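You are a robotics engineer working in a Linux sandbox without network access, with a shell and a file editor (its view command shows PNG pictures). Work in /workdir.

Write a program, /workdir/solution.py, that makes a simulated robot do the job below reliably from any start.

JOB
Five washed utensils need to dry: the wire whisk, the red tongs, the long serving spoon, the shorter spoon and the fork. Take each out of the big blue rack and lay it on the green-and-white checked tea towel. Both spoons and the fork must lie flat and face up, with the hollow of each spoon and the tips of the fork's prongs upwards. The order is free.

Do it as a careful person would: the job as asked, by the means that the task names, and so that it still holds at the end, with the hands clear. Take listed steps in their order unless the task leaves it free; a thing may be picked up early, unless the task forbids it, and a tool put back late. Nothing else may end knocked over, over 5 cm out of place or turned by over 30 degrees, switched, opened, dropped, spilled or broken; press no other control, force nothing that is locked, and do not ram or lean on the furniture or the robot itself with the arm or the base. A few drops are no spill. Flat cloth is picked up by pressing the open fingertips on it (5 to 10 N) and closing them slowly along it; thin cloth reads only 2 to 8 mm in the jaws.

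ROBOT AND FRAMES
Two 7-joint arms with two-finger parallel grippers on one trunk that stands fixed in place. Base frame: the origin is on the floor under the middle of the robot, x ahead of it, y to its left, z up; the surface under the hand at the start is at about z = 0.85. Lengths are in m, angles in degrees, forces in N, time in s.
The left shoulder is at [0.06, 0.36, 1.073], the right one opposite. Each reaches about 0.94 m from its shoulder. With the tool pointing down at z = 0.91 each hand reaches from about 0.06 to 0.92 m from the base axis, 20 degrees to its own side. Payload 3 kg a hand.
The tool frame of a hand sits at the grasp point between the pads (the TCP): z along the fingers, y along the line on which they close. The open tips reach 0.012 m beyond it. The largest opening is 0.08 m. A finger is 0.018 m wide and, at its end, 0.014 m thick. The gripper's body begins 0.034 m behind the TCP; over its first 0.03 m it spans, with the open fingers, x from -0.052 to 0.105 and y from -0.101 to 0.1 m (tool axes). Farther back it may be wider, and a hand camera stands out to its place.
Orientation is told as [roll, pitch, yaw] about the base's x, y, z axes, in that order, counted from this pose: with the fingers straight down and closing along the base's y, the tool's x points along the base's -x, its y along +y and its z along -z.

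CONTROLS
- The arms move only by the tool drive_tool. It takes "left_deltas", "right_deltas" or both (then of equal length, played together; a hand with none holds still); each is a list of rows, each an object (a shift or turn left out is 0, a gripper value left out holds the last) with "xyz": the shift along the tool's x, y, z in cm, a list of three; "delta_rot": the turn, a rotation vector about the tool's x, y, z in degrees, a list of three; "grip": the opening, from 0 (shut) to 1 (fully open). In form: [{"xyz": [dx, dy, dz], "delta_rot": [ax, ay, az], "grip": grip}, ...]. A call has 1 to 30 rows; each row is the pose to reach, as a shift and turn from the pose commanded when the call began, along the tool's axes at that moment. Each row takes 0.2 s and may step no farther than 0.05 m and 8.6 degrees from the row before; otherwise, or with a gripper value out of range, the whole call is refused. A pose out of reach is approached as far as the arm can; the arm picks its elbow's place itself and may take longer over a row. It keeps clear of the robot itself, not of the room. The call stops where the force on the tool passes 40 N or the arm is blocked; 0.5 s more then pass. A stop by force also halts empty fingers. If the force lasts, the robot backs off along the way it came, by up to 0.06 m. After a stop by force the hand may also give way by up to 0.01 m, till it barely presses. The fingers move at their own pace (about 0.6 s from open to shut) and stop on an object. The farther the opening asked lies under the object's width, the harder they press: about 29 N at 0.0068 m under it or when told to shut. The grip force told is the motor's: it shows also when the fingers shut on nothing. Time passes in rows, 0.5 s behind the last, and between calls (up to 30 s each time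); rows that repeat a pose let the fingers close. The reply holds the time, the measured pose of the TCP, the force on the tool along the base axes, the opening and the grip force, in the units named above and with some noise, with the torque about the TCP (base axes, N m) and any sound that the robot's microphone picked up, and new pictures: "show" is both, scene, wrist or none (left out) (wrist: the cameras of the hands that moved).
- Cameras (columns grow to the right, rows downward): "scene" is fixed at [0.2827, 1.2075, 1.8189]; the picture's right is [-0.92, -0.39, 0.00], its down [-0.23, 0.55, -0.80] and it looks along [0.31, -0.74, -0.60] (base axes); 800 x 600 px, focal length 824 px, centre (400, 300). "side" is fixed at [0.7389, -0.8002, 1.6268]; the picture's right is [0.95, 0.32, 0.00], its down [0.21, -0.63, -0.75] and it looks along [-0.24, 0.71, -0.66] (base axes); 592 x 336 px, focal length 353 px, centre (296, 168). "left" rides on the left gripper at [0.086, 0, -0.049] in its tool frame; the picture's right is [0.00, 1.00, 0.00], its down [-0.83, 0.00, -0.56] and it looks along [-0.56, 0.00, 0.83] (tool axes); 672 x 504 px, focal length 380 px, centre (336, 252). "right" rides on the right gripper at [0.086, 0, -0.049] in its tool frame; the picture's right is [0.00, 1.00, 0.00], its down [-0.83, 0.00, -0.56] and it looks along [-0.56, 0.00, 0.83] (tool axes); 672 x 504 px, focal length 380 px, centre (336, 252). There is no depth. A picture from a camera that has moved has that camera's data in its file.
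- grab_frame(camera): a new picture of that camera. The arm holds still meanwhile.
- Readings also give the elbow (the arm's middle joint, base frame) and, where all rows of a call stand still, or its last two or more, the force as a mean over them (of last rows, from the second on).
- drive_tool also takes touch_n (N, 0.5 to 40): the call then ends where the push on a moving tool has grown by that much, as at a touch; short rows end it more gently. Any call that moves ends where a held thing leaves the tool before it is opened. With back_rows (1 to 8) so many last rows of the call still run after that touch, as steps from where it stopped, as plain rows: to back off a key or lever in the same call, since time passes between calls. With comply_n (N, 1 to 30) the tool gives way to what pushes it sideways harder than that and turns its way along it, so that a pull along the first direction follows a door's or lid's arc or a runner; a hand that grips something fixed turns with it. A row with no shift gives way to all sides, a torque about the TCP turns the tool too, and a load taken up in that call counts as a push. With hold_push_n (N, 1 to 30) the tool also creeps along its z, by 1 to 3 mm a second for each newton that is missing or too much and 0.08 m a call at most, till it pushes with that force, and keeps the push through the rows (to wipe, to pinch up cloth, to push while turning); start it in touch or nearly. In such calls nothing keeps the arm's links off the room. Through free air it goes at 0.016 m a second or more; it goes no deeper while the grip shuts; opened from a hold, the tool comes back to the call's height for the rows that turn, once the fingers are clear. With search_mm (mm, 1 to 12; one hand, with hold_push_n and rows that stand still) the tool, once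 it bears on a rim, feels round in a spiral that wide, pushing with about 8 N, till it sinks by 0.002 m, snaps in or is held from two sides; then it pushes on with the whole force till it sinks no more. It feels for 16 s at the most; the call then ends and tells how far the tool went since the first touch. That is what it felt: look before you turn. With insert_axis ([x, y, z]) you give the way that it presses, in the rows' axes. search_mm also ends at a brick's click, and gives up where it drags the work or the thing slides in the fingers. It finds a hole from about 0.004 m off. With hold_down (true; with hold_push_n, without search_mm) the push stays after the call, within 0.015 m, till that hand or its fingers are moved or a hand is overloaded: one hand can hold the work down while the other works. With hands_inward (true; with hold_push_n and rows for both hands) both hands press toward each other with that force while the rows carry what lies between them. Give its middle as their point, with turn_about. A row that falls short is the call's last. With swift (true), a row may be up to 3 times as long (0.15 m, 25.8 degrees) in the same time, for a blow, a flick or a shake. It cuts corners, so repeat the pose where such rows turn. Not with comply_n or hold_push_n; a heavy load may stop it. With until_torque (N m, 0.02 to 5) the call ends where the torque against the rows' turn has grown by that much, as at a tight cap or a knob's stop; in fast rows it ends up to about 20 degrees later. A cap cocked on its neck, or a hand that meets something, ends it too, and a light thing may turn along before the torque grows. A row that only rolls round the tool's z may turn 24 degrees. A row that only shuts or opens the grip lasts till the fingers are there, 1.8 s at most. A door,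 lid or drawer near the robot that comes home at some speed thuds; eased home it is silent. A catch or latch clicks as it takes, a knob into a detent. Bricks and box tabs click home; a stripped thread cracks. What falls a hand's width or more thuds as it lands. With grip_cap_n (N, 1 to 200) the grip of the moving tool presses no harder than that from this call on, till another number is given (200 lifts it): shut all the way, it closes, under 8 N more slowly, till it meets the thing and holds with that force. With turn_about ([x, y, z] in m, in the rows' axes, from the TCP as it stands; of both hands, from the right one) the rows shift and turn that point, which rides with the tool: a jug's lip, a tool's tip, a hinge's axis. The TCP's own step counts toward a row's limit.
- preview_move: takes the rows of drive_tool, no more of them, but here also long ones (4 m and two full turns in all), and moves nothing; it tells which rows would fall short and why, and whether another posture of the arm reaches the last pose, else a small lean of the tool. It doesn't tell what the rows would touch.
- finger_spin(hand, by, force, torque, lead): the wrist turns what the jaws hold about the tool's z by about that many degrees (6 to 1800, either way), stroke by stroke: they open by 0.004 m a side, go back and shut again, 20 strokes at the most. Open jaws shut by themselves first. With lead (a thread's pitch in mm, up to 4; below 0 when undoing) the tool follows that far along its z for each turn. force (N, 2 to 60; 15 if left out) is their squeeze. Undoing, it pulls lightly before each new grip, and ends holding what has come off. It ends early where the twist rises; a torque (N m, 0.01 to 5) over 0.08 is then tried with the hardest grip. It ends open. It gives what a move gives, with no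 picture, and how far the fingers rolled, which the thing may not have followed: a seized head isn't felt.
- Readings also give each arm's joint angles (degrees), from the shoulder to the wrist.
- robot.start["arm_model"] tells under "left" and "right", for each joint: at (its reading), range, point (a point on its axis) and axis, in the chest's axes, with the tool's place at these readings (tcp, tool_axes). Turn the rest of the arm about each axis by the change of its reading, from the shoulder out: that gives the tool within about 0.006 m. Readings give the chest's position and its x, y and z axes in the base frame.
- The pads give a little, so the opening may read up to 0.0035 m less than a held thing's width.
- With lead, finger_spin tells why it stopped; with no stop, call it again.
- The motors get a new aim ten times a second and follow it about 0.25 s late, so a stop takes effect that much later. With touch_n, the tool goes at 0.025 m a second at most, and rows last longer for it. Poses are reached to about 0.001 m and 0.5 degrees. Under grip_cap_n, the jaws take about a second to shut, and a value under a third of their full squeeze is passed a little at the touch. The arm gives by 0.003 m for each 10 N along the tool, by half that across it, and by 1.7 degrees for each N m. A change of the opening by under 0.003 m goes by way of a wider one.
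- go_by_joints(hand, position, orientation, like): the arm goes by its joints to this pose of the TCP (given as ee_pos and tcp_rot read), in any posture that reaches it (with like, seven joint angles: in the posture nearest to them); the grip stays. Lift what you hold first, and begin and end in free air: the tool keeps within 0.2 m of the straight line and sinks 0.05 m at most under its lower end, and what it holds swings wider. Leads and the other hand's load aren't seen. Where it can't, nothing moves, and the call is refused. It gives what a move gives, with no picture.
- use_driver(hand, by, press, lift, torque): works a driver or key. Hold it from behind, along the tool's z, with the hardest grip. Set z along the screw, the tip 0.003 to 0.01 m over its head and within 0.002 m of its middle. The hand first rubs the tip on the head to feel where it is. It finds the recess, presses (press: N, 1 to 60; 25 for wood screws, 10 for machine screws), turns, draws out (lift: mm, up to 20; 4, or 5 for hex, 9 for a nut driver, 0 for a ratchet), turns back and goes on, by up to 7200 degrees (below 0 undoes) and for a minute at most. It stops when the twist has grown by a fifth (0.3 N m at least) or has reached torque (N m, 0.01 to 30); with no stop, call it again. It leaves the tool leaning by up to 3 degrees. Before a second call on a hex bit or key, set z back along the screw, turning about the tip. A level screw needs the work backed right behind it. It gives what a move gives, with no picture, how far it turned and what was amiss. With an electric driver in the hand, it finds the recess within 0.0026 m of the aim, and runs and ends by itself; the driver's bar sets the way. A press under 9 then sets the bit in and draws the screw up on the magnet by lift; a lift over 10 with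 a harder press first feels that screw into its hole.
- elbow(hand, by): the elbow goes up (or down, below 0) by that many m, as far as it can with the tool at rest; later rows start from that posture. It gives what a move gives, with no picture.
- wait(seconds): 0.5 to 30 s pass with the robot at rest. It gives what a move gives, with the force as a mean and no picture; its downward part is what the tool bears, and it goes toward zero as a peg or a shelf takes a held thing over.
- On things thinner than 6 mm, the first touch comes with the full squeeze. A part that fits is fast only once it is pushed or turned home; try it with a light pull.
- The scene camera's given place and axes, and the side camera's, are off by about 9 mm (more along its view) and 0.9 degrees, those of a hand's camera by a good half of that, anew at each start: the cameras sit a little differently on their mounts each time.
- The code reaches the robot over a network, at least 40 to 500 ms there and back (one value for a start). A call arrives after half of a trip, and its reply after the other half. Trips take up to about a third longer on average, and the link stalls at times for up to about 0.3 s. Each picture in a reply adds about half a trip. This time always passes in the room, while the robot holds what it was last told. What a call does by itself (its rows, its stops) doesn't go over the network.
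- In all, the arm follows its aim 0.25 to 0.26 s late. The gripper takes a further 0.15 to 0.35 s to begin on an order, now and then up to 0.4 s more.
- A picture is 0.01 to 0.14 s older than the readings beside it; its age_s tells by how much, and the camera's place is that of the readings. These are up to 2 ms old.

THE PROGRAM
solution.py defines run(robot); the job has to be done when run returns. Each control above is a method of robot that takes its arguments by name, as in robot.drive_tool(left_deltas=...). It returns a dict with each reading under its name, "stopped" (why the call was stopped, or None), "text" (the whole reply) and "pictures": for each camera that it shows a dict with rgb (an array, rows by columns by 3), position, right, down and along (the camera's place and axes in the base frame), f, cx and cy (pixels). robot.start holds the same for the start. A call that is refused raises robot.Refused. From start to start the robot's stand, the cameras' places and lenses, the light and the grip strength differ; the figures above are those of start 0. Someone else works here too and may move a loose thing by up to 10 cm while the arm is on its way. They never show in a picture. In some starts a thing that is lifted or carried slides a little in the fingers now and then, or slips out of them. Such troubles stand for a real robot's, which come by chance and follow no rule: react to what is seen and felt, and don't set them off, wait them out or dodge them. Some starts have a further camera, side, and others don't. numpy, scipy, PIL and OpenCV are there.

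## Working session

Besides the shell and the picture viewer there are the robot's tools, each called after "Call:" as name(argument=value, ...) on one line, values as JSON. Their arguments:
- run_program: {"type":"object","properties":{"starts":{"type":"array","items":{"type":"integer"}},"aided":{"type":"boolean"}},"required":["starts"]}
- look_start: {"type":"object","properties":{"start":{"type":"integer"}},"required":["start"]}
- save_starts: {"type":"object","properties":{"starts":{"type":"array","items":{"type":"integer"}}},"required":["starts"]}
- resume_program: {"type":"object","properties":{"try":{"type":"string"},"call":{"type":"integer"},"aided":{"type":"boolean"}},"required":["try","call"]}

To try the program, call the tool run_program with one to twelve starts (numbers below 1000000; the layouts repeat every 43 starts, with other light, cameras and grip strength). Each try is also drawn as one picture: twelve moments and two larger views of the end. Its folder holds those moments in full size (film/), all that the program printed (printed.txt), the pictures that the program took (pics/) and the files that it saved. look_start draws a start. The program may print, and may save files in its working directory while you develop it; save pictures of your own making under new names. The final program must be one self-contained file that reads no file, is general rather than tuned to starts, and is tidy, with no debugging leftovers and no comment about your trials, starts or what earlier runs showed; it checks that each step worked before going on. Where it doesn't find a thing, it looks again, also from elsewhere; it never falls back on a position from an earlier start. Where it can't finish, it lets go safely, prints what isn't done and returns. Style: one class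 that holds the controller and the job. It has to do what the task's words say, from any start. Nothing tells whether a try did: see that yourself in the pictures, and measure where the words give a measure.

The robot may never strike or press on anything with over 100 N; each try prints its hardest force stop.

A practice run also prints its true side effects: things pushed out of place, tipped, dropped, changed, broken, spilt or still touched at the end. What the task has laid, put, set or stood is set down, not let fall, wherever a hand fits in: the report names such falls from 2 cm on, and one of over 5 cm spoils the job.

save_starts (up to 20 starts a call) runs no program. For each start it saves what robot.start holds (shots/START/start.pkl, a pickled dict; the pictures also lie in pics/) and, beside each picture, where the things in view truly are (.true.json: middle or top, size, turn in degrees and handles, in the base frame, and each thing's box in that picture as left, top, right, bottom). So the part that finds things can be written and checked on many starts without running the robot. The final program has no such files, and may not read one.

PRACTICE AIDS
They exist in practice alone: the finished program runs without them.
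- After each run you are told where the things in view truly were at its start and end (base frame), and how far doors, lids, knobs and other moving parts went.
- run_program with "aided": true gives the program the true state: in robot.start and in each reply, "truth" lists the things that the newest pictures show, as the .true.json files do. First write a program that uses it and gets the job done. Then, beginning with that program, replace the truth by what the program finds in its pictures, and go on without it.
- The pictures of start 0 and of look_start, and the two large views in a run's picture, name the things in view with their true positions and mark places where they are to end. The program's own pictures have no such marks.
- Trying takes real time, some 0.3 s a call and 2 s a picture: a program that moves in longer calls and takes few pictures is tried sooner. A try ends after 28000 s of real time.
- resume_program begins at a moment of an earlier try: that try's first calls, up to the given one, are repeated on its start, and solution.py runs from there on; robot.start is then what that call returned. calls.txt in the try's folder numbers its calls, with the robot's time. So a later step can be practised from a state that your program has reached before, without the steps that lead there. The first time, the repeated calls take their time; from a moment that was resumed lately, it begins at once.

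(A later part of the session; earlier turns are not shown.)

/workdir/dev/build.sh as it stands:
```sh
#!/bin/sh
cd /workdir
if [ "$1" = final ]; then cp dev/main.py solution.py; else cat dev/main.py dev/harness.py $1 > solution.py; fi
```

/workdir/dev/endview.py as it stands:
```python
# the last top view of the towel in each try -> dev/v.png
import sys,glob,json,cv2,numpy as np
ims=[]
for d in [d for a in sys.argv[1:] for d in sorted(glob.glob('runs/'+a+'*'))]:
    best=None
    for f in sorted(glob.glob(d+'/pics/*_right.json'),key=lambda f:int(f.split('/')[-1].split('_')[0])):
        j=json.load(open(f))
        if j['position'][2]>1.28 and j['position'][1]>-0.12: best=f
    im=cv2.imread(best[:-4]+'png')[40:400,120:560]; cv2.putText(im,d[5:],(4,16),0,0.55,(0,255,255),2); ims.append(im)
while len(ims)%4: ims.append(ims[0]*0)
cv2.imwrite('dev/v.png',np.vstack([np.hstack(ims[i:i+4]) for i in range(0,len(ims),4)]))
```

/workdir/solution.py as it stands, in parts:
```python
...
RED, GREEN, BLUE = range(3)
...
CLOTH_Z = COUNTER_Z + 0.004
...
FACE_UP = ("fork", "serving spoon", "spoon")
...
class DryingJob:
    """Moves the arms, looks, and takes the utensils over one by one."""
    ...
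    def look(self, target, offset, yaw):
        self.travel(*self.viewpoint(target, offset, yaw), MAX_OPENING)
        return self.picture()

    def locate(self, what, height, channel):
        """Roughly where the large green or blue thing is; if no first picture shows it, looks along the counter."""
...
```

View /workdir/dev/v.png

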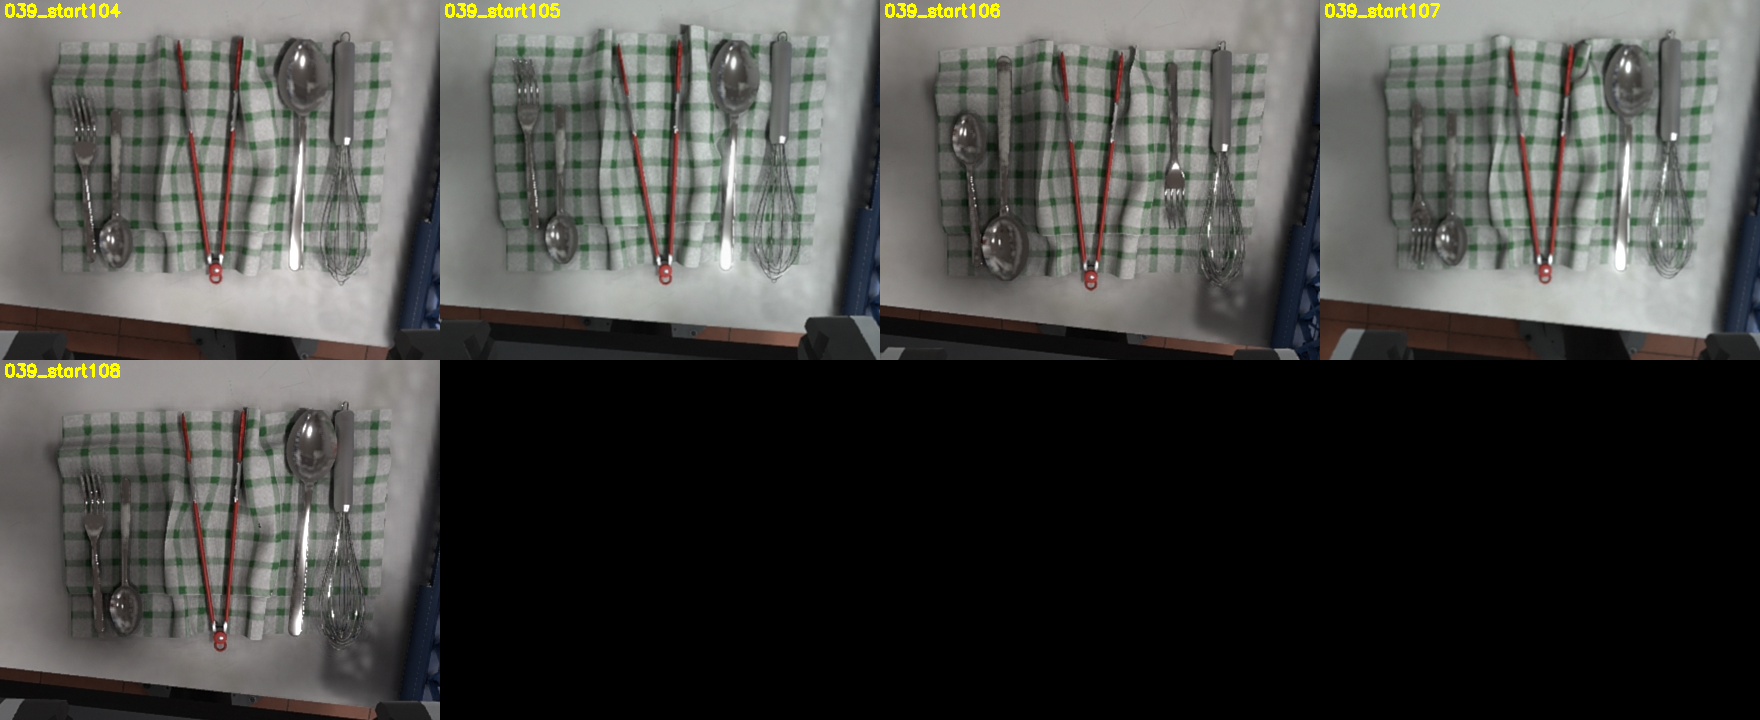

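Call:
run_program(starts=[109,110,111,112,113,114,115])

```text
start 109: the program ran to its end; ended at 457 s after 230 calls; force stops 0; side effects: none; picture: runs/040_start109/film.png
truly, at the start (base frame, m): whisk middle [0.63, -0.43, 0.89], turned -90.0 degrees; checked tea towel middle [0.474, 0.05, 0.858]; tongs middle [0.575, -0.425, 0.878], turned -90.0 degrees; serving spoon middle [0.49, -0.43, 0.874], turned -90.0 degrees; spoon middle [0.42, -0.43, 0.872], turned -90.0 degrees; fork middle [0.35, -0.43, 0.874], turned -90.0 degrees; blue cup rack middle [0.49, -0.45, 0.901], turned -90.0 degrees
truly, at the end (base frame, m): whisk middle [0.486, -0.091, 0.878], turned -174.0 degrees; checked tea towel middle [0.474, 0.048, 0.855]; tongs middle [0.462, 0.072, 0.867], turned 7.0 degrees; serving spoon middle [0.479, -0.045, 0.862], turned 6.0 degrees; spoon middle [0.425, 0.164, 0.86], turned -174.0 degrees; fork middle [0.424, 0.202, 0.863], turned -173.0 degrees; blue cup rack middle [0.49, -0.45, 0.901], turned -90.0 degrees; tea-stained mug middle [0.562, 0.61, 0.897], turned 85.0 degrees
truly, parts that move: middle bench drawer slides from 0 (shut) to 400 (open) mm: 0 at the start, 0 to 0 on the way, 0 at the end; right bench drawer slides from 0 (shut) to 400 (open) mm: 0 at the start, 0 to 0 on the way, 0 at the end; left bench drawer slides from 0 (shut) to 400 (open) mm: 0 at the start, 0 to 0 on the way, 0 at the end
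All five utensils lie on the towel.

start 110: the program ran to its end; ended at 801 s after 393 calls; force stops 0; side effects: none; picture: runs/040_start110/film.png
truly, at the start (base frame, m): whisk middle [0.63, -0.48, 0.89], turned -90.0 degrees; checked tea towel middle [0.474, 0.0, 0.858]; tongs middle [0.575, -0.475, 0.878], turned -90.0 degrees; serving spoon middle [0.49, -0.48, 0.874], turned -90.0 degrees; spoon middle [0.42, -0.48, 0.872], turned -90.0 degrees; fork middle [0.35, -0.48, 0.874], turned -90.0 degrees; blue cup rack middle [0.49, -0.5, 0.901], turned -90.0 degrees; tumbler middle [0.79, 0.05, 0.896], turned -90.0 degrees; mug middle [0.83, 0.202, 0.897], turned -90.0 degrees; espresso cup middle [0.78, -0.1, 0.878], turned -110.0 degrees; wine glass middle [0.84, -0.21, 0.952], turned -90.0 degrees
truly, at the end (base frame, m): whisk middle [0.479, -0.148, 0.871], turned -179.0 degrees; checked tea towel middle [0.474, -0.003, 0.856]; tongs middle [0.464, 0.022, 0.867], turned 10.0 degrees; serving spoon middle [0.48, -0.096, 0.862], turned 6.0 degrees; spoon middle [0.427, 0.114, 0.86], turned -174.0 degrees; fork middle [0.421, 0.148, 0.863], turned 6.0 degrees; blue cup rack middle [0.49, -0.5, 0.901], turned -90.0 degrees; tea-stained mug middle [0.562, 0.56, 0.897], turned 85.0 degrees
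truly, parts that move: middle bench drawer slides from 0 (shut) to 400 (open) mm: 0 at the start, 0 to 0 on the way, 0 at the end; right bench drawer slides from 0 (shut) to 400 (open) mm: 0 at the start, 0 to 0 on the way, 0 at the end; left bench drawer slides from 0 (shut) to 400 (open) mm: 0 at the start, 0 to 0 on the way, 0 at the end; spray bottle trigger turns from 0 (shut) to 20 (open) degrees: -0 at the start, -0 to -0 on the way, -0 at the end
All five utensils lie on the towel.

start 111: the program ran to its end; ended at 431 s after 224 calls; force stops 0; side effects: none; picture: runs/040_start111/film.png
truly, at the start (base frame, m): whisk middle [0.63, -0.43, 0.89], turned -90.0 degrees; checked tea towel middle [0.474, 0.05, 0.858]; tongs middle [0.575, -0.425, 0.878], turned -90.0 degrees; serving spoon middle [0.49, -0.43, 0.874], turned -90.0 degrees; spoon middle [0.42, -0.43, 0.872], turned -90.0 degrees; fork middle [0.35, -0.43, 0.874], turned -90.0 degrees; blue cup rack middle [0.49, -0.45, 0.901], turned -90.0 degrees; tumbler middle [0.79, 0.1, 0.896], turned -90.0 degrees; espresso cup middle [0.78, -0.05, 0.878], turned -110.0 degrees; mug middle [0.83, 0.252, 0.897], turned -90.0 degrees; wine glass middle [0.84, -0.16, 0.952], turned -90.0 degrees
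truly, at the end (base frame, m): whisk middle [0.484, -0.095, 0.877], turned -175.0 degrees; checked tea towel middle [0.474, 0.048, 0.856]; tongs middle [0.462, 0.076, 0.867], turned 4.0 degrees; serving spoon middle [0.478, -0.045, 0.862], turned 5.0 degrees; spoon middle [0.425, 0.158, 0.86], turned -176.0 degrees; fork middle [0.425, 0.2, 0.863], turned -175.0 degrees; blue cup rack middle [0.49, -0.45, 0.901], turned -90.0 degrees; tea-stained mug middle [0.562, 0.61, 0.897], turned 85.0 degrees
truly, parts that move: middle bench drawer slides from 0 (shut) to 400 (open) mm: 0 at the start, 0 to 0 on the way, 0 at the end; right bench drawer slides from 0 (shut) to 400 (open) mm: 0 at the start, 0 to 0 on the way, 0 at the end; left bench drawer slides from 0 (shut) to 400 (open) mm: 0 at the start, 0 to 0 on the way, 0 at the end; spray bottle trigger turns from 0 (shut) to 20 (open) degrees: -0 at the start, -0 to -0 on the way, -0 at the end
All five utensils lie on the towel.

start 112: the program ran to its end; ended at 499 s after 260 calls; force stops 0; side effects: none; picture: runs/040_start112/film.png
truly, at the start (base frame, m): whisk middle [0.58, -0.48, 0.89], turned -90.0 degrees; checked tea towel middle [0.424, 0.0, 0.858]; tongs middle [0.525, -0.475, 0.878], turned -90.0 degrees; serving spoon middle [0.44, -0.48, 0.874], turned -90.0 degrees; spoon middle [0.37, -0.48, 0.872], turned -90.0 degrees; fork middle [0.3, -0.48, 0.874], turned -90.0 degrees; blue cup rack middle [0.44, -0.5, 0.901], turned -90.0 degrees; wine glass middle [0.79, -0.21, 0.952], turned -90.0 degrees; tumbler middle [0.74, 0.05, 0.896], turned -90.0 degrees; espresso cup middle [0.73, -0.1, 0.878], turned -110.0 degrees; side plate middle [0.86, -0.06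, 1.52], turned -113.0 degrees; side plate middle [0.86, -0.06, 1.526], turned -69.0 degrees; side plate middle [0.86, -0.06, 1.532], turned -88.0 degrees; side plate middle [0.86, -0.06, 1.539], turned -115.0 degrees; used side plate middle [0.81, -0.35, 0.86], turned -90.0 degrees; spray bottle trigger middle [0.92, -0.534, 1.075], turned to -0.0 degrees (shut 0.0, open 20.0)
truly, at the end (base frame, m): whisk middle [0.441, -0.147, 0.877], turned -173.0 degrees; checked tea towel middle [0.424, -0.003, 0.855]; tongs middle [0.411, 0.023, 0.867], turned 11.0 degrees; serving spoon middle [0.433, -0.095, 0.862], turned 7.0 degrees; spoon middle [0.376, 0.114, 0.86], turned -174.0 degrees; fork middle [0.371, 0.158, 0.863], turned -173.0 degrees; blue cup rack middle [0.44, -0.5, 0.901], turned -90.0 degrees; tea-stained mug middle [0.512, 0.56, 0.897], turned 85.0 degrees
truly, parts that move: spray bottle trigger turns from 0 (shut) to 20 (open) degrees: -0 at the start, -0 to -0 on the way, -0 at the end; middle bench drawer slides from 0 (shut) to 400 (open) mm: 0 at the start, 0 to 0 on the way, 0 at the end; right bench drawer slides from 0 (shut) to 400 (open) mm: 0 at the start, 0 to 0 on the way, 0 at the end; left bench drawer slides from 0 (shut) to 400 (open) mm: 0 at the start, 0 to 0 on the way, 0 at the end
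All five utensils lie on the towel.

start 113: the program ran to its end; ended at 614 s after 279 calls; force stops 0; side effects: none; picture: runs/040_start113/film.png
truly, at the start (base frame, m): whisk middle [0.58, -0.48, 0.89], turned -90.0 degrees; checked tea towel middle [0.424, 0.0, 0.858]; tongs middle [0.525, -0.475, 0.878], turned -90.0 degrees; serving spoon middle [0.44, -0.48, 0.874], turned -90.0 degrees; spoon middle [0.37, -0.48, 0.872], turned -90.0 degrees; fork middle [0.3, -0.48, 0.874], turned -90.0 degrees; tumbler middle [0.74, 0.05, 0.896], turned -90.0 degrees; mug middle [0.78, 0.202, 0.897], turned -90.0 degrees; blue cup rack middle [0.44, -0.5, 0.901], turned -90.0 degrees; espresso cup middle [0.73, -0.1, 0.878], turned -110.0 degrees; milk pan middle [0.58, 0.44, 0.899], turned 90.0 degrees; red sink plug middle [0.91, 0.07, 0.866], turned -90.0 degrees; spray bottle trigger middle [0.92, -0.533, 1.075], turned to -0.0 degrees (shut 0.0, open 20.0); wine glass middle [0.79, -0.21, 0.952], turned -90.0 degrees; crusted cereal bowl middle [0.83, 0.38, 0.884], turned -90.0 degrees; side plate middle [0.86, -0.06, 1.52], turned -113.0 degrees
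truly, at the end (base frame, m): whisk middle [0.433, -0.148, 0.872], turned -178.0 degrees; checked tea towel middle [0.422, 0.001, 0.856]; tongs middle [0.43, 0.03, 0.867], turned 7.0 degrees; serving spoon middle [0.431, -0.092, 0.862], turned 7.0 degrees; spoon middle [0.374, 0.114, 0.86], turned -174.0 degrees; fork middle [0.374, 0.155, 0.863], turned -174.0 degrees; blue cup rack middle [0.44, -0.5, 0.901], turned -90.0 degrees; tea-stained mug middle [0.512, 0.56, 0.897], turned 85.0 degrees
truly, parts that move: spray bottle trigger turns from 0 (shut) to 20 (open) degrees: -0 at the start, -0 to -0 on the way, -0 at the end; middle bench drawer slides from 0 (shut) to 400 (open) mm: 0 at the start, 0 to 0 on the way, 0 at the end; right bench drawer slides from 0 (shut) to 400 (open) mm: 0 at the start, 0 to 0 on the way, 0 at the end; left bench drawer slides from 0 (shut) to 400 (open) mm: 0 at the start, 0 to 0 on the way, 0 at the end
All five utensils lie on the towel.

start 114: the program ran to its end; ended at 495 s after 223 calls; force stops 0; side effects: none; picture: runs/040_start114/film.png
truly, at the start (base frame, m): whisk middle [0.63, -0.43, 0.89], turned -90.0 degrees; checked tea towel middle [0.474, 0.05, 0.858]; tongs middle [0.575, -0.425, 0.878], turned -90.0 degrees; serving spoon middle [0.49, -0.43, 0.874], turned -90.0 degrees; spoon middle [0.42, -0.43, 0.872], turned -90.0 degrees; fork middle [0.35, -0.43, 0.874], turned -90.0 degrees; blue cup rack middle [0.49, -0.45, 0.901], turned -90.0 degrees; tumbler middle [0.79, 0.1, 0.896], turned -90.0 degrees; mug middle [0.83, 0.252, 0.897], turned -90.0 degrees; milk pan middle [0.63, 0.49, 0.899], turned 90.0 degrees
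truly, at the end (base frame, m): whisk middle [0.49, -0.092, 0.877], turned -174.0 degrees; checked tea towel middle [0.473, 0.049, 0.855]; tongs middle [0.461, 0.076, 0.868], turned 9.0 degrees; serving spoon middle [0.474, -0.039, 0.862], turned 7.0 degrees; spoon middle [0.425, 0.165, 0.86], turned -174.0 degrees; fork middle [0.416, 0.2, 0.863], turned 6.0 degrees; blue cup rack middle [0.49, -0.45, 0.901], turned -90.0 degrees
truly, parts that move: middle bench drawer slides from 0 (shut) to 400 (open) mm: 0 at the start, 0 to 0 on the way, 0 at the end; right bench drawer slides from 0 (shut) to 400 (open) mm: 0 at the start, 0 to 0 on the way, 0 at the end; left bench drawer slides from 0 (shut) to 400 (open) mm: 0 at the start, 0 to 0 on the way, 0 at the end
All five utensils lie on the towel.

start 115: the program ran to its end; ended at 822 s after 371 calls; force stops 0; side effects: none; picture: runs/040_start115/film.png
truly, at the start (base frame, m): whisk middle [0.63, -0.43, 0.89], turned -90.0 degrees; checked tea towel middle [0.474, 0.05, 0.858]; tongs middle [0.575, -0.425, 0.878], turned -90.0 degrees; serving spoon middle [0.49, -0.43, 0.874], turned -90.0 degrees; spoon middle [0.42, -0.43, 0.872], turned -90.0 degrees; fork middle [0.35, -0.43, 0.874], turned -90.0 degrees; blue cup rack middle [0.49, -0.45, 0.901], turned -90.0 degrees; spray bottle trigger middle [0.97, -0.483, 1.075], turned to -0.0 degrees (shut 0.0, open 20.0); wine glass middle [0.84, -0.16, 0.952], turned -90.0 degrees; saucer middle [0.825, -0.576, 0.879], turned -89.0 degrees; saucer middle [0.825, -0.575, 0.872], turned -78.0 degrees
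truly, at the end (base frame, m): whisk middle [0.482, -0.082, 0.878], turned 5.0 degrees; checked tea towel middle [0.475, 0.046, 0.856]; tongs middle [0.463, 0.073, 0.867], turned 6.0 degrees; serving spoon middle [0.458, 0.165, 0.862], turned 178.0 degrees; spoon middle [0.425, 0.189, 0.86], turned 1.0 degrees; fork middle [0.452, -0.045, 0.863], turned -174.0 degrees; blue cup rack middle [0.49, -0.45, 0.901], turned -90.0 degrees; tea-stained mug middle [0.562, 0.61, 0.897], turned 85.0 degrees
truly, parts that move: spray bottle trigger turns from 0 (shut) to 20 (open) degrees: -0 at the start, -0 to -0 on the way, -0 at the end; middle bench drawer slides from 0 (shut) to 400 (open) mm: 0 at the start, 0 to 0 on the way, 0 at the end; right bench drawer slides from 0 (shut) to 400 (open) mm: 0 at the start, 0 to 0 on the way, 0 at the end
All five utensils lie on the towel.
```

```bash
cd /workdir; python3 dev/endview.py 040
```

```text
(no output)
```

View /workdir/dev/v.png

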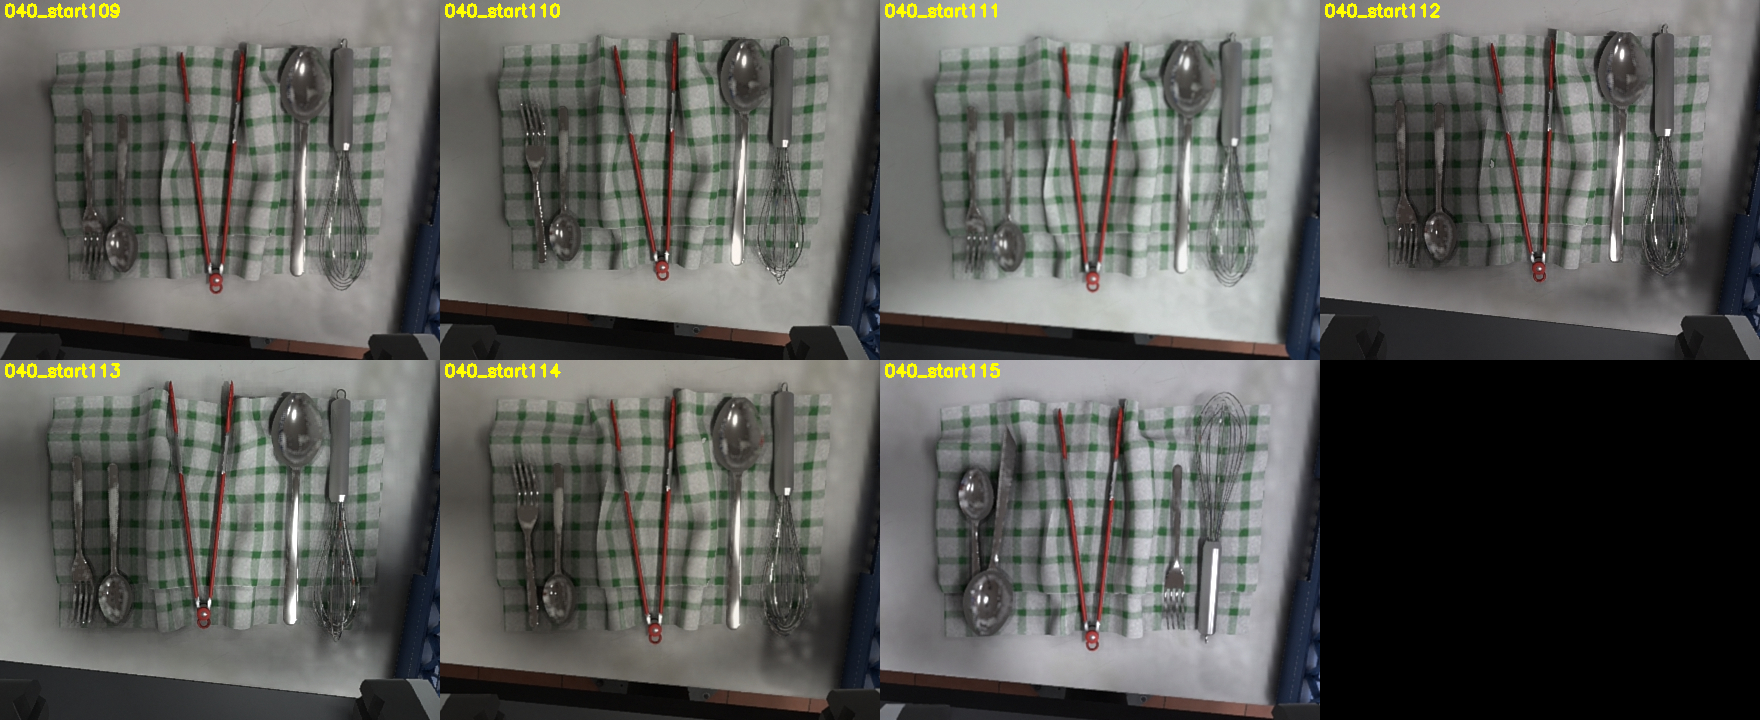

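```bash
cd /workdir; sed -n 28,60p runs/040_start115/calls.txt | tr '\n' ';'; echo; cat runs/040_start115/pics/036_right.json 2>/dev/null | head -c 600; ls runs/040_start115/pics | grep right.png | tr '\n' ' ' | sed 's/_right.png//g'
python3 - <<'E'
import glob,json,cv2,numpy as np
fs=sorted(glob.glob('runs/040_start115/pics/*_right.png'),key=lambda f:int(f.split('/')[-1].split('_')[0]))[7:]
ims=[]
for f in fs:
    im=cv2.resize(cv2.imread(f),(224,168),interpolation=cv2.INTER_AREA); cv2.putText(im,f.split('/')[-1][:3],(2,14),0,0.5,(0,255,255),2); ims.append(im)
while len(ims)%8: ims.append(ims[0]*0)
cv2.imwrite('dev/v.png',np.vstack([np.hstack(ims[i:i+8]) for i in range(0,len(ims),8)]))
E
```

```text
28 72.9 s wait;29 73.0 s grab_frame;30 74.2 s wait;31 75.4 s drive_tool;32 78.7 s drive_tool;33 79.8 s wait;34 79.9 s grab_frame;35 83.5 s drive_tool;36 84.6 s wait;37 84.7 s grab_frame;38 112.9 s drive_tool;39 114.3 s drive_tool;40 115.3 s wait;41 115.4 s grab_frame;42 117.2 s drive_tool;43 119.2 s drive_tool;44 121.0 s drive_tool;45 123.3 s drive_tool;46 124.3 s wait;47 125.1 s drive_tool;48 126.7 s drive_tool;49 128.5 s drive_tool;50 129.9 s drive_tool;51 131.1 s drive_tool;52 134.0 s drive_tool;53 134.8 s drive_tool;54 138.4 s drive_tool;55 139.7 s drive_tool;56 140.9 s drive_tool;57 142.0 s wait;58 145.3 s drive_tool;59 148.1 s drive_tool;60 149.2 s wait;
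{"position": [0.3617, -0.4961, 1.0178], "right": [-1.0, -0.0012, -0.0026], "down": [-0.002, 0.945, 0.3272], "along": [0.002, 0.3272, -0.945], "f": 380.3, "cx": 336.0, "cy": 252.0, "age_s": 0.045}000 005 008 012 016 019 023 027 031 036 042 046 051 083 088 124 130 165 168 172 175 178 182 185 189 194 202 210 213 217 220 223 226 230 233 236 239 243 246 250 253 257 261 264 269 272 275 279 308 320 324 328 357 360 364 367 371 374 377 380 384 395 398 401 405 408 411 
```

View /workdir/dev/v.png

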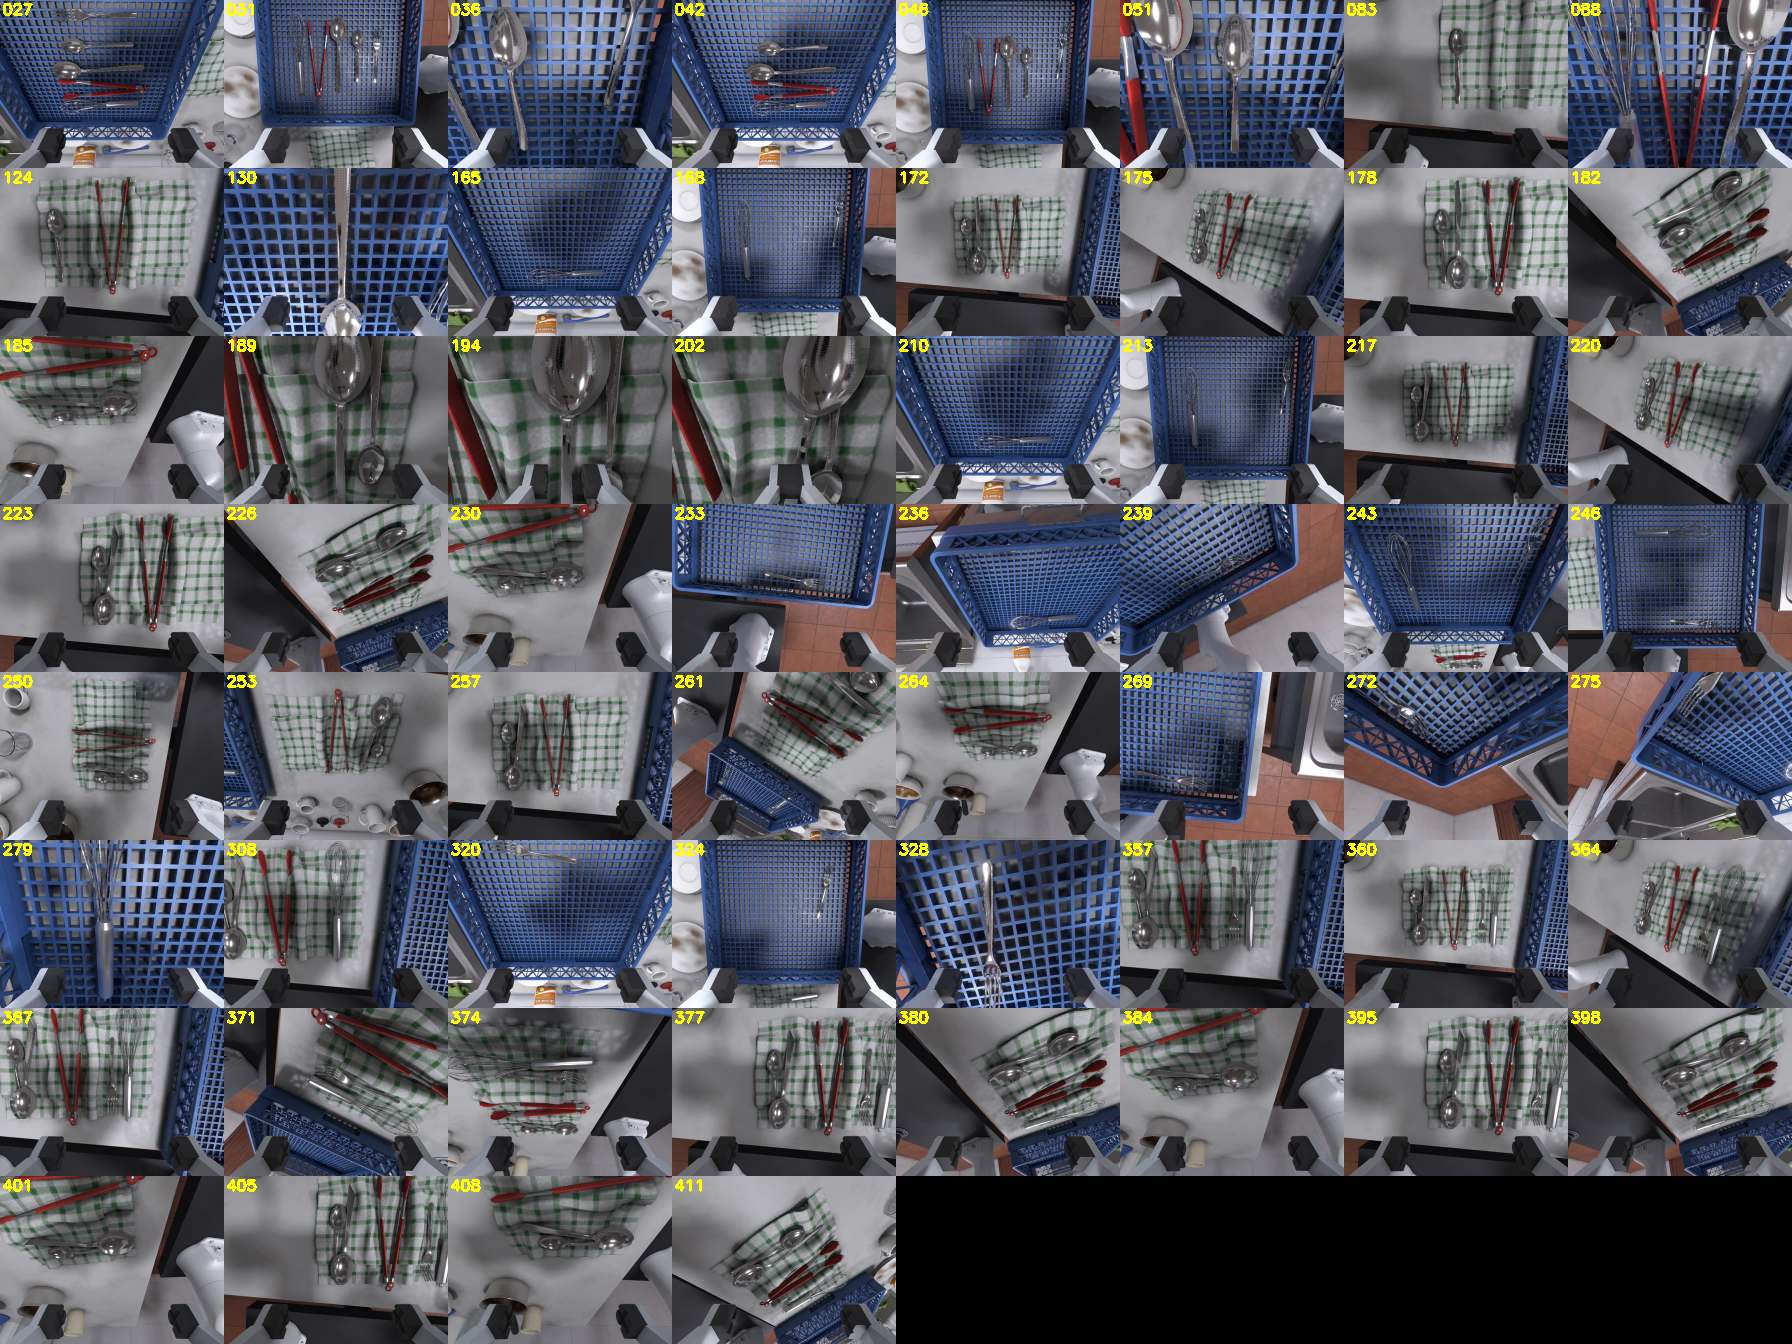

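```bash
cd /workdir; cp solution.py dev/final_v13.py; cat > dev/exp17.py <<'E'

# practice: only look at the towel and print the true tilts
def _run(robot):
    LIMIT[0] = 9999
    job = DryingJob(robot); job.look(job.locate('towel', CLOTH_Z, GREEN), np.array([0, 0, 0.46]), 186)
    print({n: (robot.truth[n]['tilt'], robot.truth[n]['centre'][2]) for n in FACE_UP})
E
sh dev/build.sh dev/exp17.py; for d in runs/039_* runs/040_*; do echo -n "$(basename $d):$(tail -1 $d/calls.txt | cut -d' ' -f1) "; done
```

```text
039_start104:344 039_start105:260 039_start106:292 039_start107:267 039_start108:264 040_start109:230 040_start110:393 040_start111:224 040_start112:260 040_start113:279 040_start114:223 040_start115:371 
```

Call:
resume_program(try="040_start115", call=371, aided=true)

```text
start 115: the program ran to its end; ended at 832 s after 6 calls; force stops 0; side effects: none; picture: runs/041_start115/film.png
truly, at the start (base frame, m): whisk middle [0.63, -0.43, 0.89], turned -90.0 degrees; checked tea towel middle [0.474, 0.05, 0.858]; tongs middle [0.575, -0.425, 0.878], turned -90.0 degrees; serving spoon middle [0.49, -0.43, 0.874], turned -90.0 degrees; spoon middle [0.42, -0.43, 0.872], turned -90.0 degrees; fork middle [0.35, -0.43, 0.874], turned -90.0 degrees; blue cup rack middle [0.49, -0.45, 0.901], turned -90.0 degrees; spray bottle trigger middle [0.97, -0.483, 1.075], turned to -0.0 degrees (shut 0.0, open 20.0); wine glass middle [0.84, -0.16, 0.952], turned -90.0 degrees; saucer middle [0.825, -0.576, 0.879], turned -89.0 degrees; saucer middle [0.825, -0.575, 0.872], turned -78.0 degrees
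truly, at the end (base frame, m): whisk middle [0.482, -0.082, 0.878], turned 5.0 degrees; checked tea towel middle [0.475, 0.046, 0.856]; tongs middle [0.463, 0.073, 0.867], turned 6.0 degrees; serving spoon middle [0.458, 0.165, 0.862], turned 178.0 degrees; spoon middle [0.425, 0.189, 0.86], turned 1.0 degrees; fork middle [0.452, -0.045, 0.863], turned -174.0 degrees; tea-stained mug middle [0.562, 0.61, 0.897], turned 85.0 degrees
truly, parts that move: spray bottle trigger turns from 0 (shut) to 20 (open) degrees: -0 at the start, -0 to -0 on the way, -0 at the end; middle bench drawer slides from 0 (shut) to 400 (open) mm: 0 at the start, 0 to 0 on the way, 0 at the end; right bench drawer slides from 0 (shut) to 400 (open) mm: 0 at the start, 0 to 0 on the way, 0 at the end
{'fork': (1, 0.863), 'serving spoon': (5, 0.862), 'spoon': (1, 0.86)}
```

Call:
resume_program(try="040_start110", call=393, aided=true)

```text
start 110: the program ran to its end; ended at 812 s after 6 calls; force stops 0; side effects: none; picture: runs/042_start110/film.png
truly, at the start (base frame, m): whisk middle [0.63, -0.48, 0.89], turned -90.0 degrees; checked tea towel middle [0.474, 0.0, 0.858]; tongs middle [0.575, -0.475, 0.878], turned -90.0 degrees; serving spoon middle [0.49, -0.48, 0.874], turned -90.0 degrees; spoon middle [0.42, -0.48, 0.872], turned -90.0 degrees; fork middle [0.35, -0.48, 0.874], turned -90.0 degrees; blue cup rack middle [0.49, -0.5, 0.901], turned -90.0 degrees; tumbler middle [0.79, 0.05, 0.896], turned -90.0 degrees; mug middle [0.83, 0.202, 0.897], turned -90.0 degrees; espresso cup middle [0.78, -0.1, 0.878], turned -110.0 degrees; wine glass middle [0.84, -0.21, 0.952], turned -90.0 degrees
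truly, at the end (base frame, m): whisk middle [0.479, -0.148, 0.871], turned -179.0 degrees; checked tea towel middle [0.474, -0.003, 0.856]; tongs middle [0.464, 0.022, 0.867], turned 10.0 degrees; serving spoon middle [0.48, -0.096, 0.862], turned 6.0 degrees; spoon middle [0.427, 0.114, 0.86], turned -174.0 degrees; fork middle [0.421, 0.148, 0.863], turned 6.0 degrees; tea-stained mug middle [0.562, 0.56, 0.897], turned 85.0 degrees
truly, parts that move: middle bench drawer slides from 0 (shut) to 400 (open) mm: 0 at the start, 0 to 0 on the way, 0 at the end; right bench drawer slides from 0 (shut) to 400 (open) mm: 0 at the start, 0 to 0 on the way, 0 at the end; left bench drawer slides from 0 (shut) to 400 (open) mm: 0 at the start, 0 to 0 on the way, 0 at the end; spray bottle trigger turns from 0 (shut) to 20 (open) degrees: -0 at the start, -0 to -0 on the way, -0 at the end
{'fork': (2, 0.863), 'serving spoon': (5, 0.862), 'spoon': (2, 0.86)}
```

Call:
resume_program(try="039_start104", call=344, aided=true)

```text
start 104: the program ran to its end; ended at 717 s after 6 calls; force stops 0; side effects: none; picture: runs/043_start104/film.png
truly, at the start (base frame, m): whisk middle [0.68, -0.28, 0.89], turned -90.0 degrees; checked tea towel middle [0.524, 0.2, 0.858]; tongs middle [0.625, -0.275, 0.878], turned -90.0 degrees; serving spoon middle [0.54, -0.28, 0.874], turned -90.0 degrees; spoon middle [0.47, -0.28, 0.872], turned -90.0 degrees; fork middle [0.4, -0.28, 0.874], turned -90.0 degrees; blue cup rack middle [0.54, -0.3, 0.901], turned -90.0 degrees; tumbler middle [0.84, 0.25, 0.896], turned -90.0 degrees; espresso cup middle [0.83, 0.1, 0.878], turned -110.0 degrees; mug middle [0.88, 0.402, 0.897], turned -90.0 degrees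; milk pan middle [0.68, 0.64, 0.899], turned 90.0 degrees
truly, at the end (base frame, m): whisk middle [0.538, 0.054, 0.876], turned -176.0 degrees; checked tea towel middle [0.524, 0.197, 0.855]; tongs middle [0.518, 0.222, 0.867], turned 8.0 degrees; serving spoon middle [0.531, 0.107, 0.862], turned 7.0 degrees; spoon middle [0.472, 0.318, 0.86], turned -174.0 degrees; fork middle [0.474, 0.354, 0.863], turned 7.0 degrees
{'fork': (3, 0.863), 'serving spoon': (5, 0.862), 'spoon': (2, 0.86)}
```

Call:
resume_program(try="039_start106", call=292, aided=true)

```text
start 106: the program ran to its end; ended at 600 s after 6 calls; force stops 0; side effects: none; picture: runs/044_start106/film.png
truly, at the start (base frame, m): whisk middle [0.63, -0.43, 0.89], turned -90.0 degrees; checked tea towel middle [0.474, 0.05, 0.858]; tongs middle [0.575, -0.425, 0.878], turned -90.0 degrees; serving spoon middle [0.49, -0.43, 0.874], turned -90.0 degrees; spoon middle [0.42, -0.43, 0.872], turned -90.0 degrees; fork middle [0.35, -0.43, 0.874], turned -90.0 degrees; blue cup rack middle [0.49, -0.45, 0.901], turned -90.0 degrees; tumbler middle [0.79, 0.1, 0.896], turned -90.0 degrees; wine glass middle [0.84, -0.16, 0.952], turned -90.0 degrees; espresso cup middle [0.78, -0.05, 0.878], turned -110.0 degrees; used side plate middle [0.86, -0.3, 0.86], turned -90.0 degrees
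truly, at the end (base frame, m): whisk middle [0.487, -0.095, 0.877], turned -173.0 degrees; checked tea towel middle [0.474, 0.048, 0.855]; tongs middle [0.464, 0.071, 0.867], turned 6.0 degrees; serving spoon middle [0.453, 0.16, 0.862], turned -173.0 degrees; spoon middle [0.421, 0.197, 0.861], turned 6.0 degrees; fork middle [0.505, -0.038, 0.864], turned -171.0 degrees; tea-stained mug middle [0.562, 0.61, 0.897], turned 85.0 degrees
truly, parts that move: middle bench drawer slides from 0 (shut) to 400 (open) mm: 0 at the start, 0 to 0 on the way, 0 at the end; right bench drawer slides from 0 (shut) to 400 (open) mm: 0 at the start, 0 to 0 on the way, 0 at the end; left bench drawer slides from 0 (shut) to 400 (open) mm: 0 at the start, 0 to 0 on the way, 0 at the end; spray bottle trigger turns from 0 (shut) to 20 (open) degrees: -0 at the start, -0 to -0 on the way, -0 at the end
{'fork': (1, 0.864), 'serving spoon': (3, 0.862), 'spoon': (1, 0.861)}
```

Call:
resume_program(try="040_start113", call=279, aided=true)

```text
start 113: the program ran to its end; ended at 626 s after 6 calls; force stops 0; side effects: none; picture: runs/045_start113/film.png
truly, at the start (base frame, m): whisk middle [0.58, -0.48, 0.89], turned -90.0 degrees; checked tea towel middle [0.424, 0.0, 0.858]; tongs middle [0.525, -0.475, 0.878], turned -90.0 degrees; serving spoon middle [0.44, -0.48, 0.874], turned -90.0 degrees; spoon middle [0.37, -0.48, 0.872], turned -90.0 degrees; fork middle [0.3, -0.48, 0.874], turned -90.0 degrees; tumbler middle [0.74, 0.05, 0.896], turned -90.0 degrees; mug middle [0.78, 0.202, 0.897], turned -90.0 degrees; blue cup rack middle [0.44, -0.5, 0.901], turned -90.0 degrees; espresso cup middle [0.73, -0.1, 0.878], turned -110.0 degrees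; milk pan middle [0.58, 0.44, 0.899], turned 90.0 degrees; red sink plug middle [0.91, 0.07, 0.866], turned -90.0 degrees; spray bottle trigger middle [0.92, -0.533, 1.075], turned to -0.0 degrees (shut 0.0, open 20.0); wine glass middle [0.79, -0.21, 0.952], turned -90.0 degrees; crusted cereal bowl middle [0.83, 0.38, 0.884], turned -90.0 degrees; side plate middle [0.86, -0.06, 1.52], turned -113.0 degrees
truly, at the end (base frame, m): whisk middle [0.433, -0.148, 0.872], turned -178.0 degrees; checked tea towel middle [0.422, 0.001, 0.856]; tongs middle [0.43, 0.03, 0.867], turned 7.0 degrees; serving spoon middle [0.431, -0.092, 0.862], turned 7.0 degrees; spoon middle [0.374, 0.114, 0.86], turned -174.0 degrees; fork middle [0.374, 0.155, 0.863], turned -174.0 degrees; tea-stained mug middle [0.512, 0.56, 0.897], turned 85.0 degrees
truly, parts that move: spray bottle trigger turns from 0 (shut) to 20 (open) degrees: -0 at the start, -0 to -0 on the way, -0 at the end; middle bench drawer slides from 0 (shut) to 400 (open) mm: 0 at the start, 0 to 0 on the way, 0 at the end; right bench drawer slides from 0 (shut) to 400 (open) mm: 0 at the start, 0 to 0 on the way, 0 at the end; left bench drawer slides from 0 (shut) to 400 (open) mm: 0 at the start, 0 to 0 on the way, 0 at the end
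{'fork': (3, 0.863), 'serving spoon': (1, 0.862), 'spoon': (2, 0.86)}
```

Call:
resume_program(try="039_start107", call=267, aided=true)

```text
start 107: the program ran to its end; ended at 526 s after 6 calls; force stops 0; side effects: none; picture: runs/046_start107/film.png
truly, at the start (base frame, m): whisk middle [0.68, -0.28, 0.89], turned -90.0 degrees; checked tea towel middle [0.524, 0.2, 0.858]; tongs middle [0.625, -0.275, 0.878], turned -90.0 degrees; serving spoon middle [0.54, -0.28, 0.874], turned -90.0 degrees; spoon middle [0.47, -0.28, 0.872], turned -90.0 degrees; fork middle [0.4, -0.28, 0.874], turned -90.0 degrees; blue cup rack middle [0.54, -0.3, 0.901], turned -90.0 degrees; spray bottle trigger middle [1.02, -0.333, 1.075], turned to -0.0 degrees (shut 0.0, open 20.0); tumbler middle [0.84, 0.25, 0.896], turned -90.0 degrees
truly, at the end (base frame, m): whisk middle [0.539, 0.056, 0.877], turned -174.0 degrees; checked tea towel middle [0.524, 0.197, 0.855]; tongs middle [0.512, 0.219, 0.868], turned 7.0 degrees; serving spoon middle [0.523, 0.106, 0.863], turned 6.0 degrees; spoon middle [0.471, 0.312, 0.86], turned -175.0 degrees; fork middle [0.475, 0.353, 0.863], turned -174.0 degrees
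truly, parts that move: spray bottle trigger turns from 0 (shut) to 20 (open) degrees: -0 at the start, -0 to -0 on the way, -0 at the end; middle bench drawer slides from 0 (shut) to 400 (open) mm: 0 at the start, 0 to 0 on the way, 0 at the end; right bench drawer slides from 0 (shut) to 400 (open) mm: 0 at the start, 0 to 0 on the way, 0 at the end; left bench drawer slides from 0 (shut) to 400 (open) mm: 0 at the start, 0 to 0 on the way, 0 at the end
{'fork': (3, 0.863), 'serving spoon': (3, 0.863), 'spoon': (4, 0.86)}
```

Call:
resume_program(try="039_start108", call=264, aided=true)

```text
start 108: the program ran to its end; ended at 612 s after 6 calls; force stops 0; side effects: none; picture: runs/047_start108/film.png
truly, at the start (base frame, m): whisk middle [0.63, -0.48, 0.89], turned -90.0 degrees; checked tea towel middle [0.474, 0.0, 0.858]; tongs middle [0.575, -0.475, 0.878], turned -90.0 degrees; serving spoon middle [0.49, -0.48, 0.874], turned -90.0 degrees; spoon middle [0.42, -0.48, 0.872], turned -90.0 degrees; fork middle [0.35, -0.48, 0.874], turned -90.0 degrees; blue cup rack middle [0.49, -0.5, 0.901], turned -90.0 degrees; tumbler middle [0.79, 0.05, 0.896], turned -90.0 degrees; espresso cup middle [0.78, -0.1, 0.878], turned -110.0 degrees; side plate middle [0.91, -0.06, 1.52], turned -113.0 degrees; mug middle [0.83, 0.202, 0.897], turned -90.0 degrees; side plate middle [0.91, -0.06, 1.526], turned -69.0 degrees
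truly, at the end (base frame, m): whisk middle [0.486, -0.139, 0.878], turned -174.0 degrees; checked tea towel middle [0.474, -0.003, 0.855]; tongs middle [0.464, 0.022, 0.867], turned 8.0 degrees; serving spoon middle [0.479, -0.096, 0.862], turned 4.0 degrees; spoon middle [0.422, 0.113, 0.86], turned -174.0 degrees; fork middle [0.419, 0.15, 0.863], turned 7.0 degrees; tea-stained mug middle [0.562, 0.56, 0.897], turned 85.0 degrees
truly, parts that move: middle bench drawer slides from 0 (shut) to 400 (open) mm: 0 at the start, 0 to 0 on the way, 0 at the end; right bench drawer slides from 0 (shut) to 400 (open) mm: 0 at the start, 0 to 0 on the way, 0 at the end; left bench drawer slides from 0 (shut) to 400 (open) mm: 0 at the start, 0 to 0 on the way, 0 at the end; spray bottle trigger turns from 0 (shut) to 20 (open) degrees: -0 at the start, -0 to -0 on the way, -0 at the end
{'fork': (4, 0.863), 'serving spoon': (2, 0.862), 'spoon': (3, 0.86)}
```

Call:
resume_program(try="040_start109", call=230, aided=true)

```text
start 109: the program ran to its end; ended at 470 s after 6 calls; force stops 0; side effects: none; picture: runs/048_start109/film.png
truly, at the start (base frame, m): whisk middle [0.63, -0.43, 0.89], turned -90.0 degrees; checked tea towel middle [0.474, 0.05, 0.858]; tongs middle [0.575, -0.425, 0.878], turned -90.0 degrees; serving spoon middle [0.49, -0.43, 0.874], turned -90.0 degrees; spoon middle [0.42, -0.43, 0.872], turned -90.0 degrees; fork middle [0.35, -0.43, 0.874], turned -90.0 degrees; blue cup rack middle [0.49, -0.45, 0.901], turned -90.0 degrees
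truly, at the end (base frame, m): whisk middle [0.486, -0.091, 0.878], turned -174.0 degrees; checked tea towel middle [0.474, 0.048, 0.855]; tongs middle [0.462, 0.072, 0.867], turned 7.0 degrees; serving spoon middle [0.479, -0.045, 0.862], turned 6.0 degrees; spoon middle [0.425, 0.164, 0.86], turned -174.0 degrees; fork middle [0.424, 0.202, 0.863], turned -173.0 degrees; tea-stained mug middle [0.562, 0.61, 0.897], turned 85.0 degrees
truly, parts that move: middle bench drawer slides from 0 (shut) to 400 (open) mm: 0 at the start, 0 to 0 on the way, 0 at the end; right bench drawer slides from 0 (shut) to 400 (open) mm: 0 at the start, 0 to 0 on the way, 0 at the end; left bench drawer slides from 0 (shut) to 400 (open) mm: 0 at the start, 0 to 0 on the way, 0 at the end
{'fork': (2, 0.863), 'serving spoon': (2, 0.862), 'spoon': (6, 0.86)}
```

Call:
resume_program(try="040_start111", call=224, aided=true)

```text
start 111: the program ran to its end; ended at 443 s after 6 calls; force stops 0; side effects: none; picture: runs/049_start111/film.png
truly, at the start (base frame, m): whisk middle [0.63, -0.43, 0.89], turned -90.0 degrees; checked tea towel middle [0.474, 0.05, 0.858]; tongs middle [0.575, -0.425, 0.878], turned -90.0 degrees; serving spoon middle [0.49, -0.43, 0.874], turned -90.0 degrees; spoon middle [0.42, -0.43, 0.872], turned -90.0 degrees; fork middle [0.35, -0.43, 0.874], turned -90.0 degrees; blue cup rack middle [0.49, -0.45, 0.901], turned -90.0 degrees; tumbler middle [0.79, 0.1, 0.896], turned -90.0 degrees; espresso cup middle [0.78, -0.05, 0.878], turned -110.0 degrees; mug middle [0.83, 0.252, 0.897], turned -90.0 degrees; wine glass middle [0.84, -0.16, 0.952], turned -90.0 degrees
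truly, at the end (base frame, m): whisk middle [0.484, -0.095, 0.877], turned -175.0 degrees; checked tea towel middle [0.474, 0.048, 0.856]; tongs middle [0.462, 0.076, 0.867], turned 4.0 degrees; serving spoon middle [0.478, -0.045, 0.862], turned 5.0 degrees; spoon middle [0.425, 0.158, 0.86], turned -176.0 degrees; fork middle [0.425, 0.2, 0.863], turned -175.0 degrees; tea-stained mug middle [0.562, 0.61, 0.897], turned 85.0 degrees
truly, parts that move: middle bench drawer slides from 0 (shut) to 400 (open) mm: 0 at the start, 0 to 0 on the way, 0 at the end; right bench drawer slides from 0 (shut) to 400 (open) mm: 0 at the start, 0 to 0 on the way, 0 at the end; left bench drawer slides from 0 (shut) to 400 (open) mm: 0 at the start, 0 to 0 on the way, 0 at the end; spray bottle trigger turns from 0 (shut) to 20 (open) degrees: -0 at the start, -0 to -0 on the way, -0 at the end
{'fork': (3, 0.863), 'serving spoon': (1, 0.862), 'spoon': (1, 0.86)}
```

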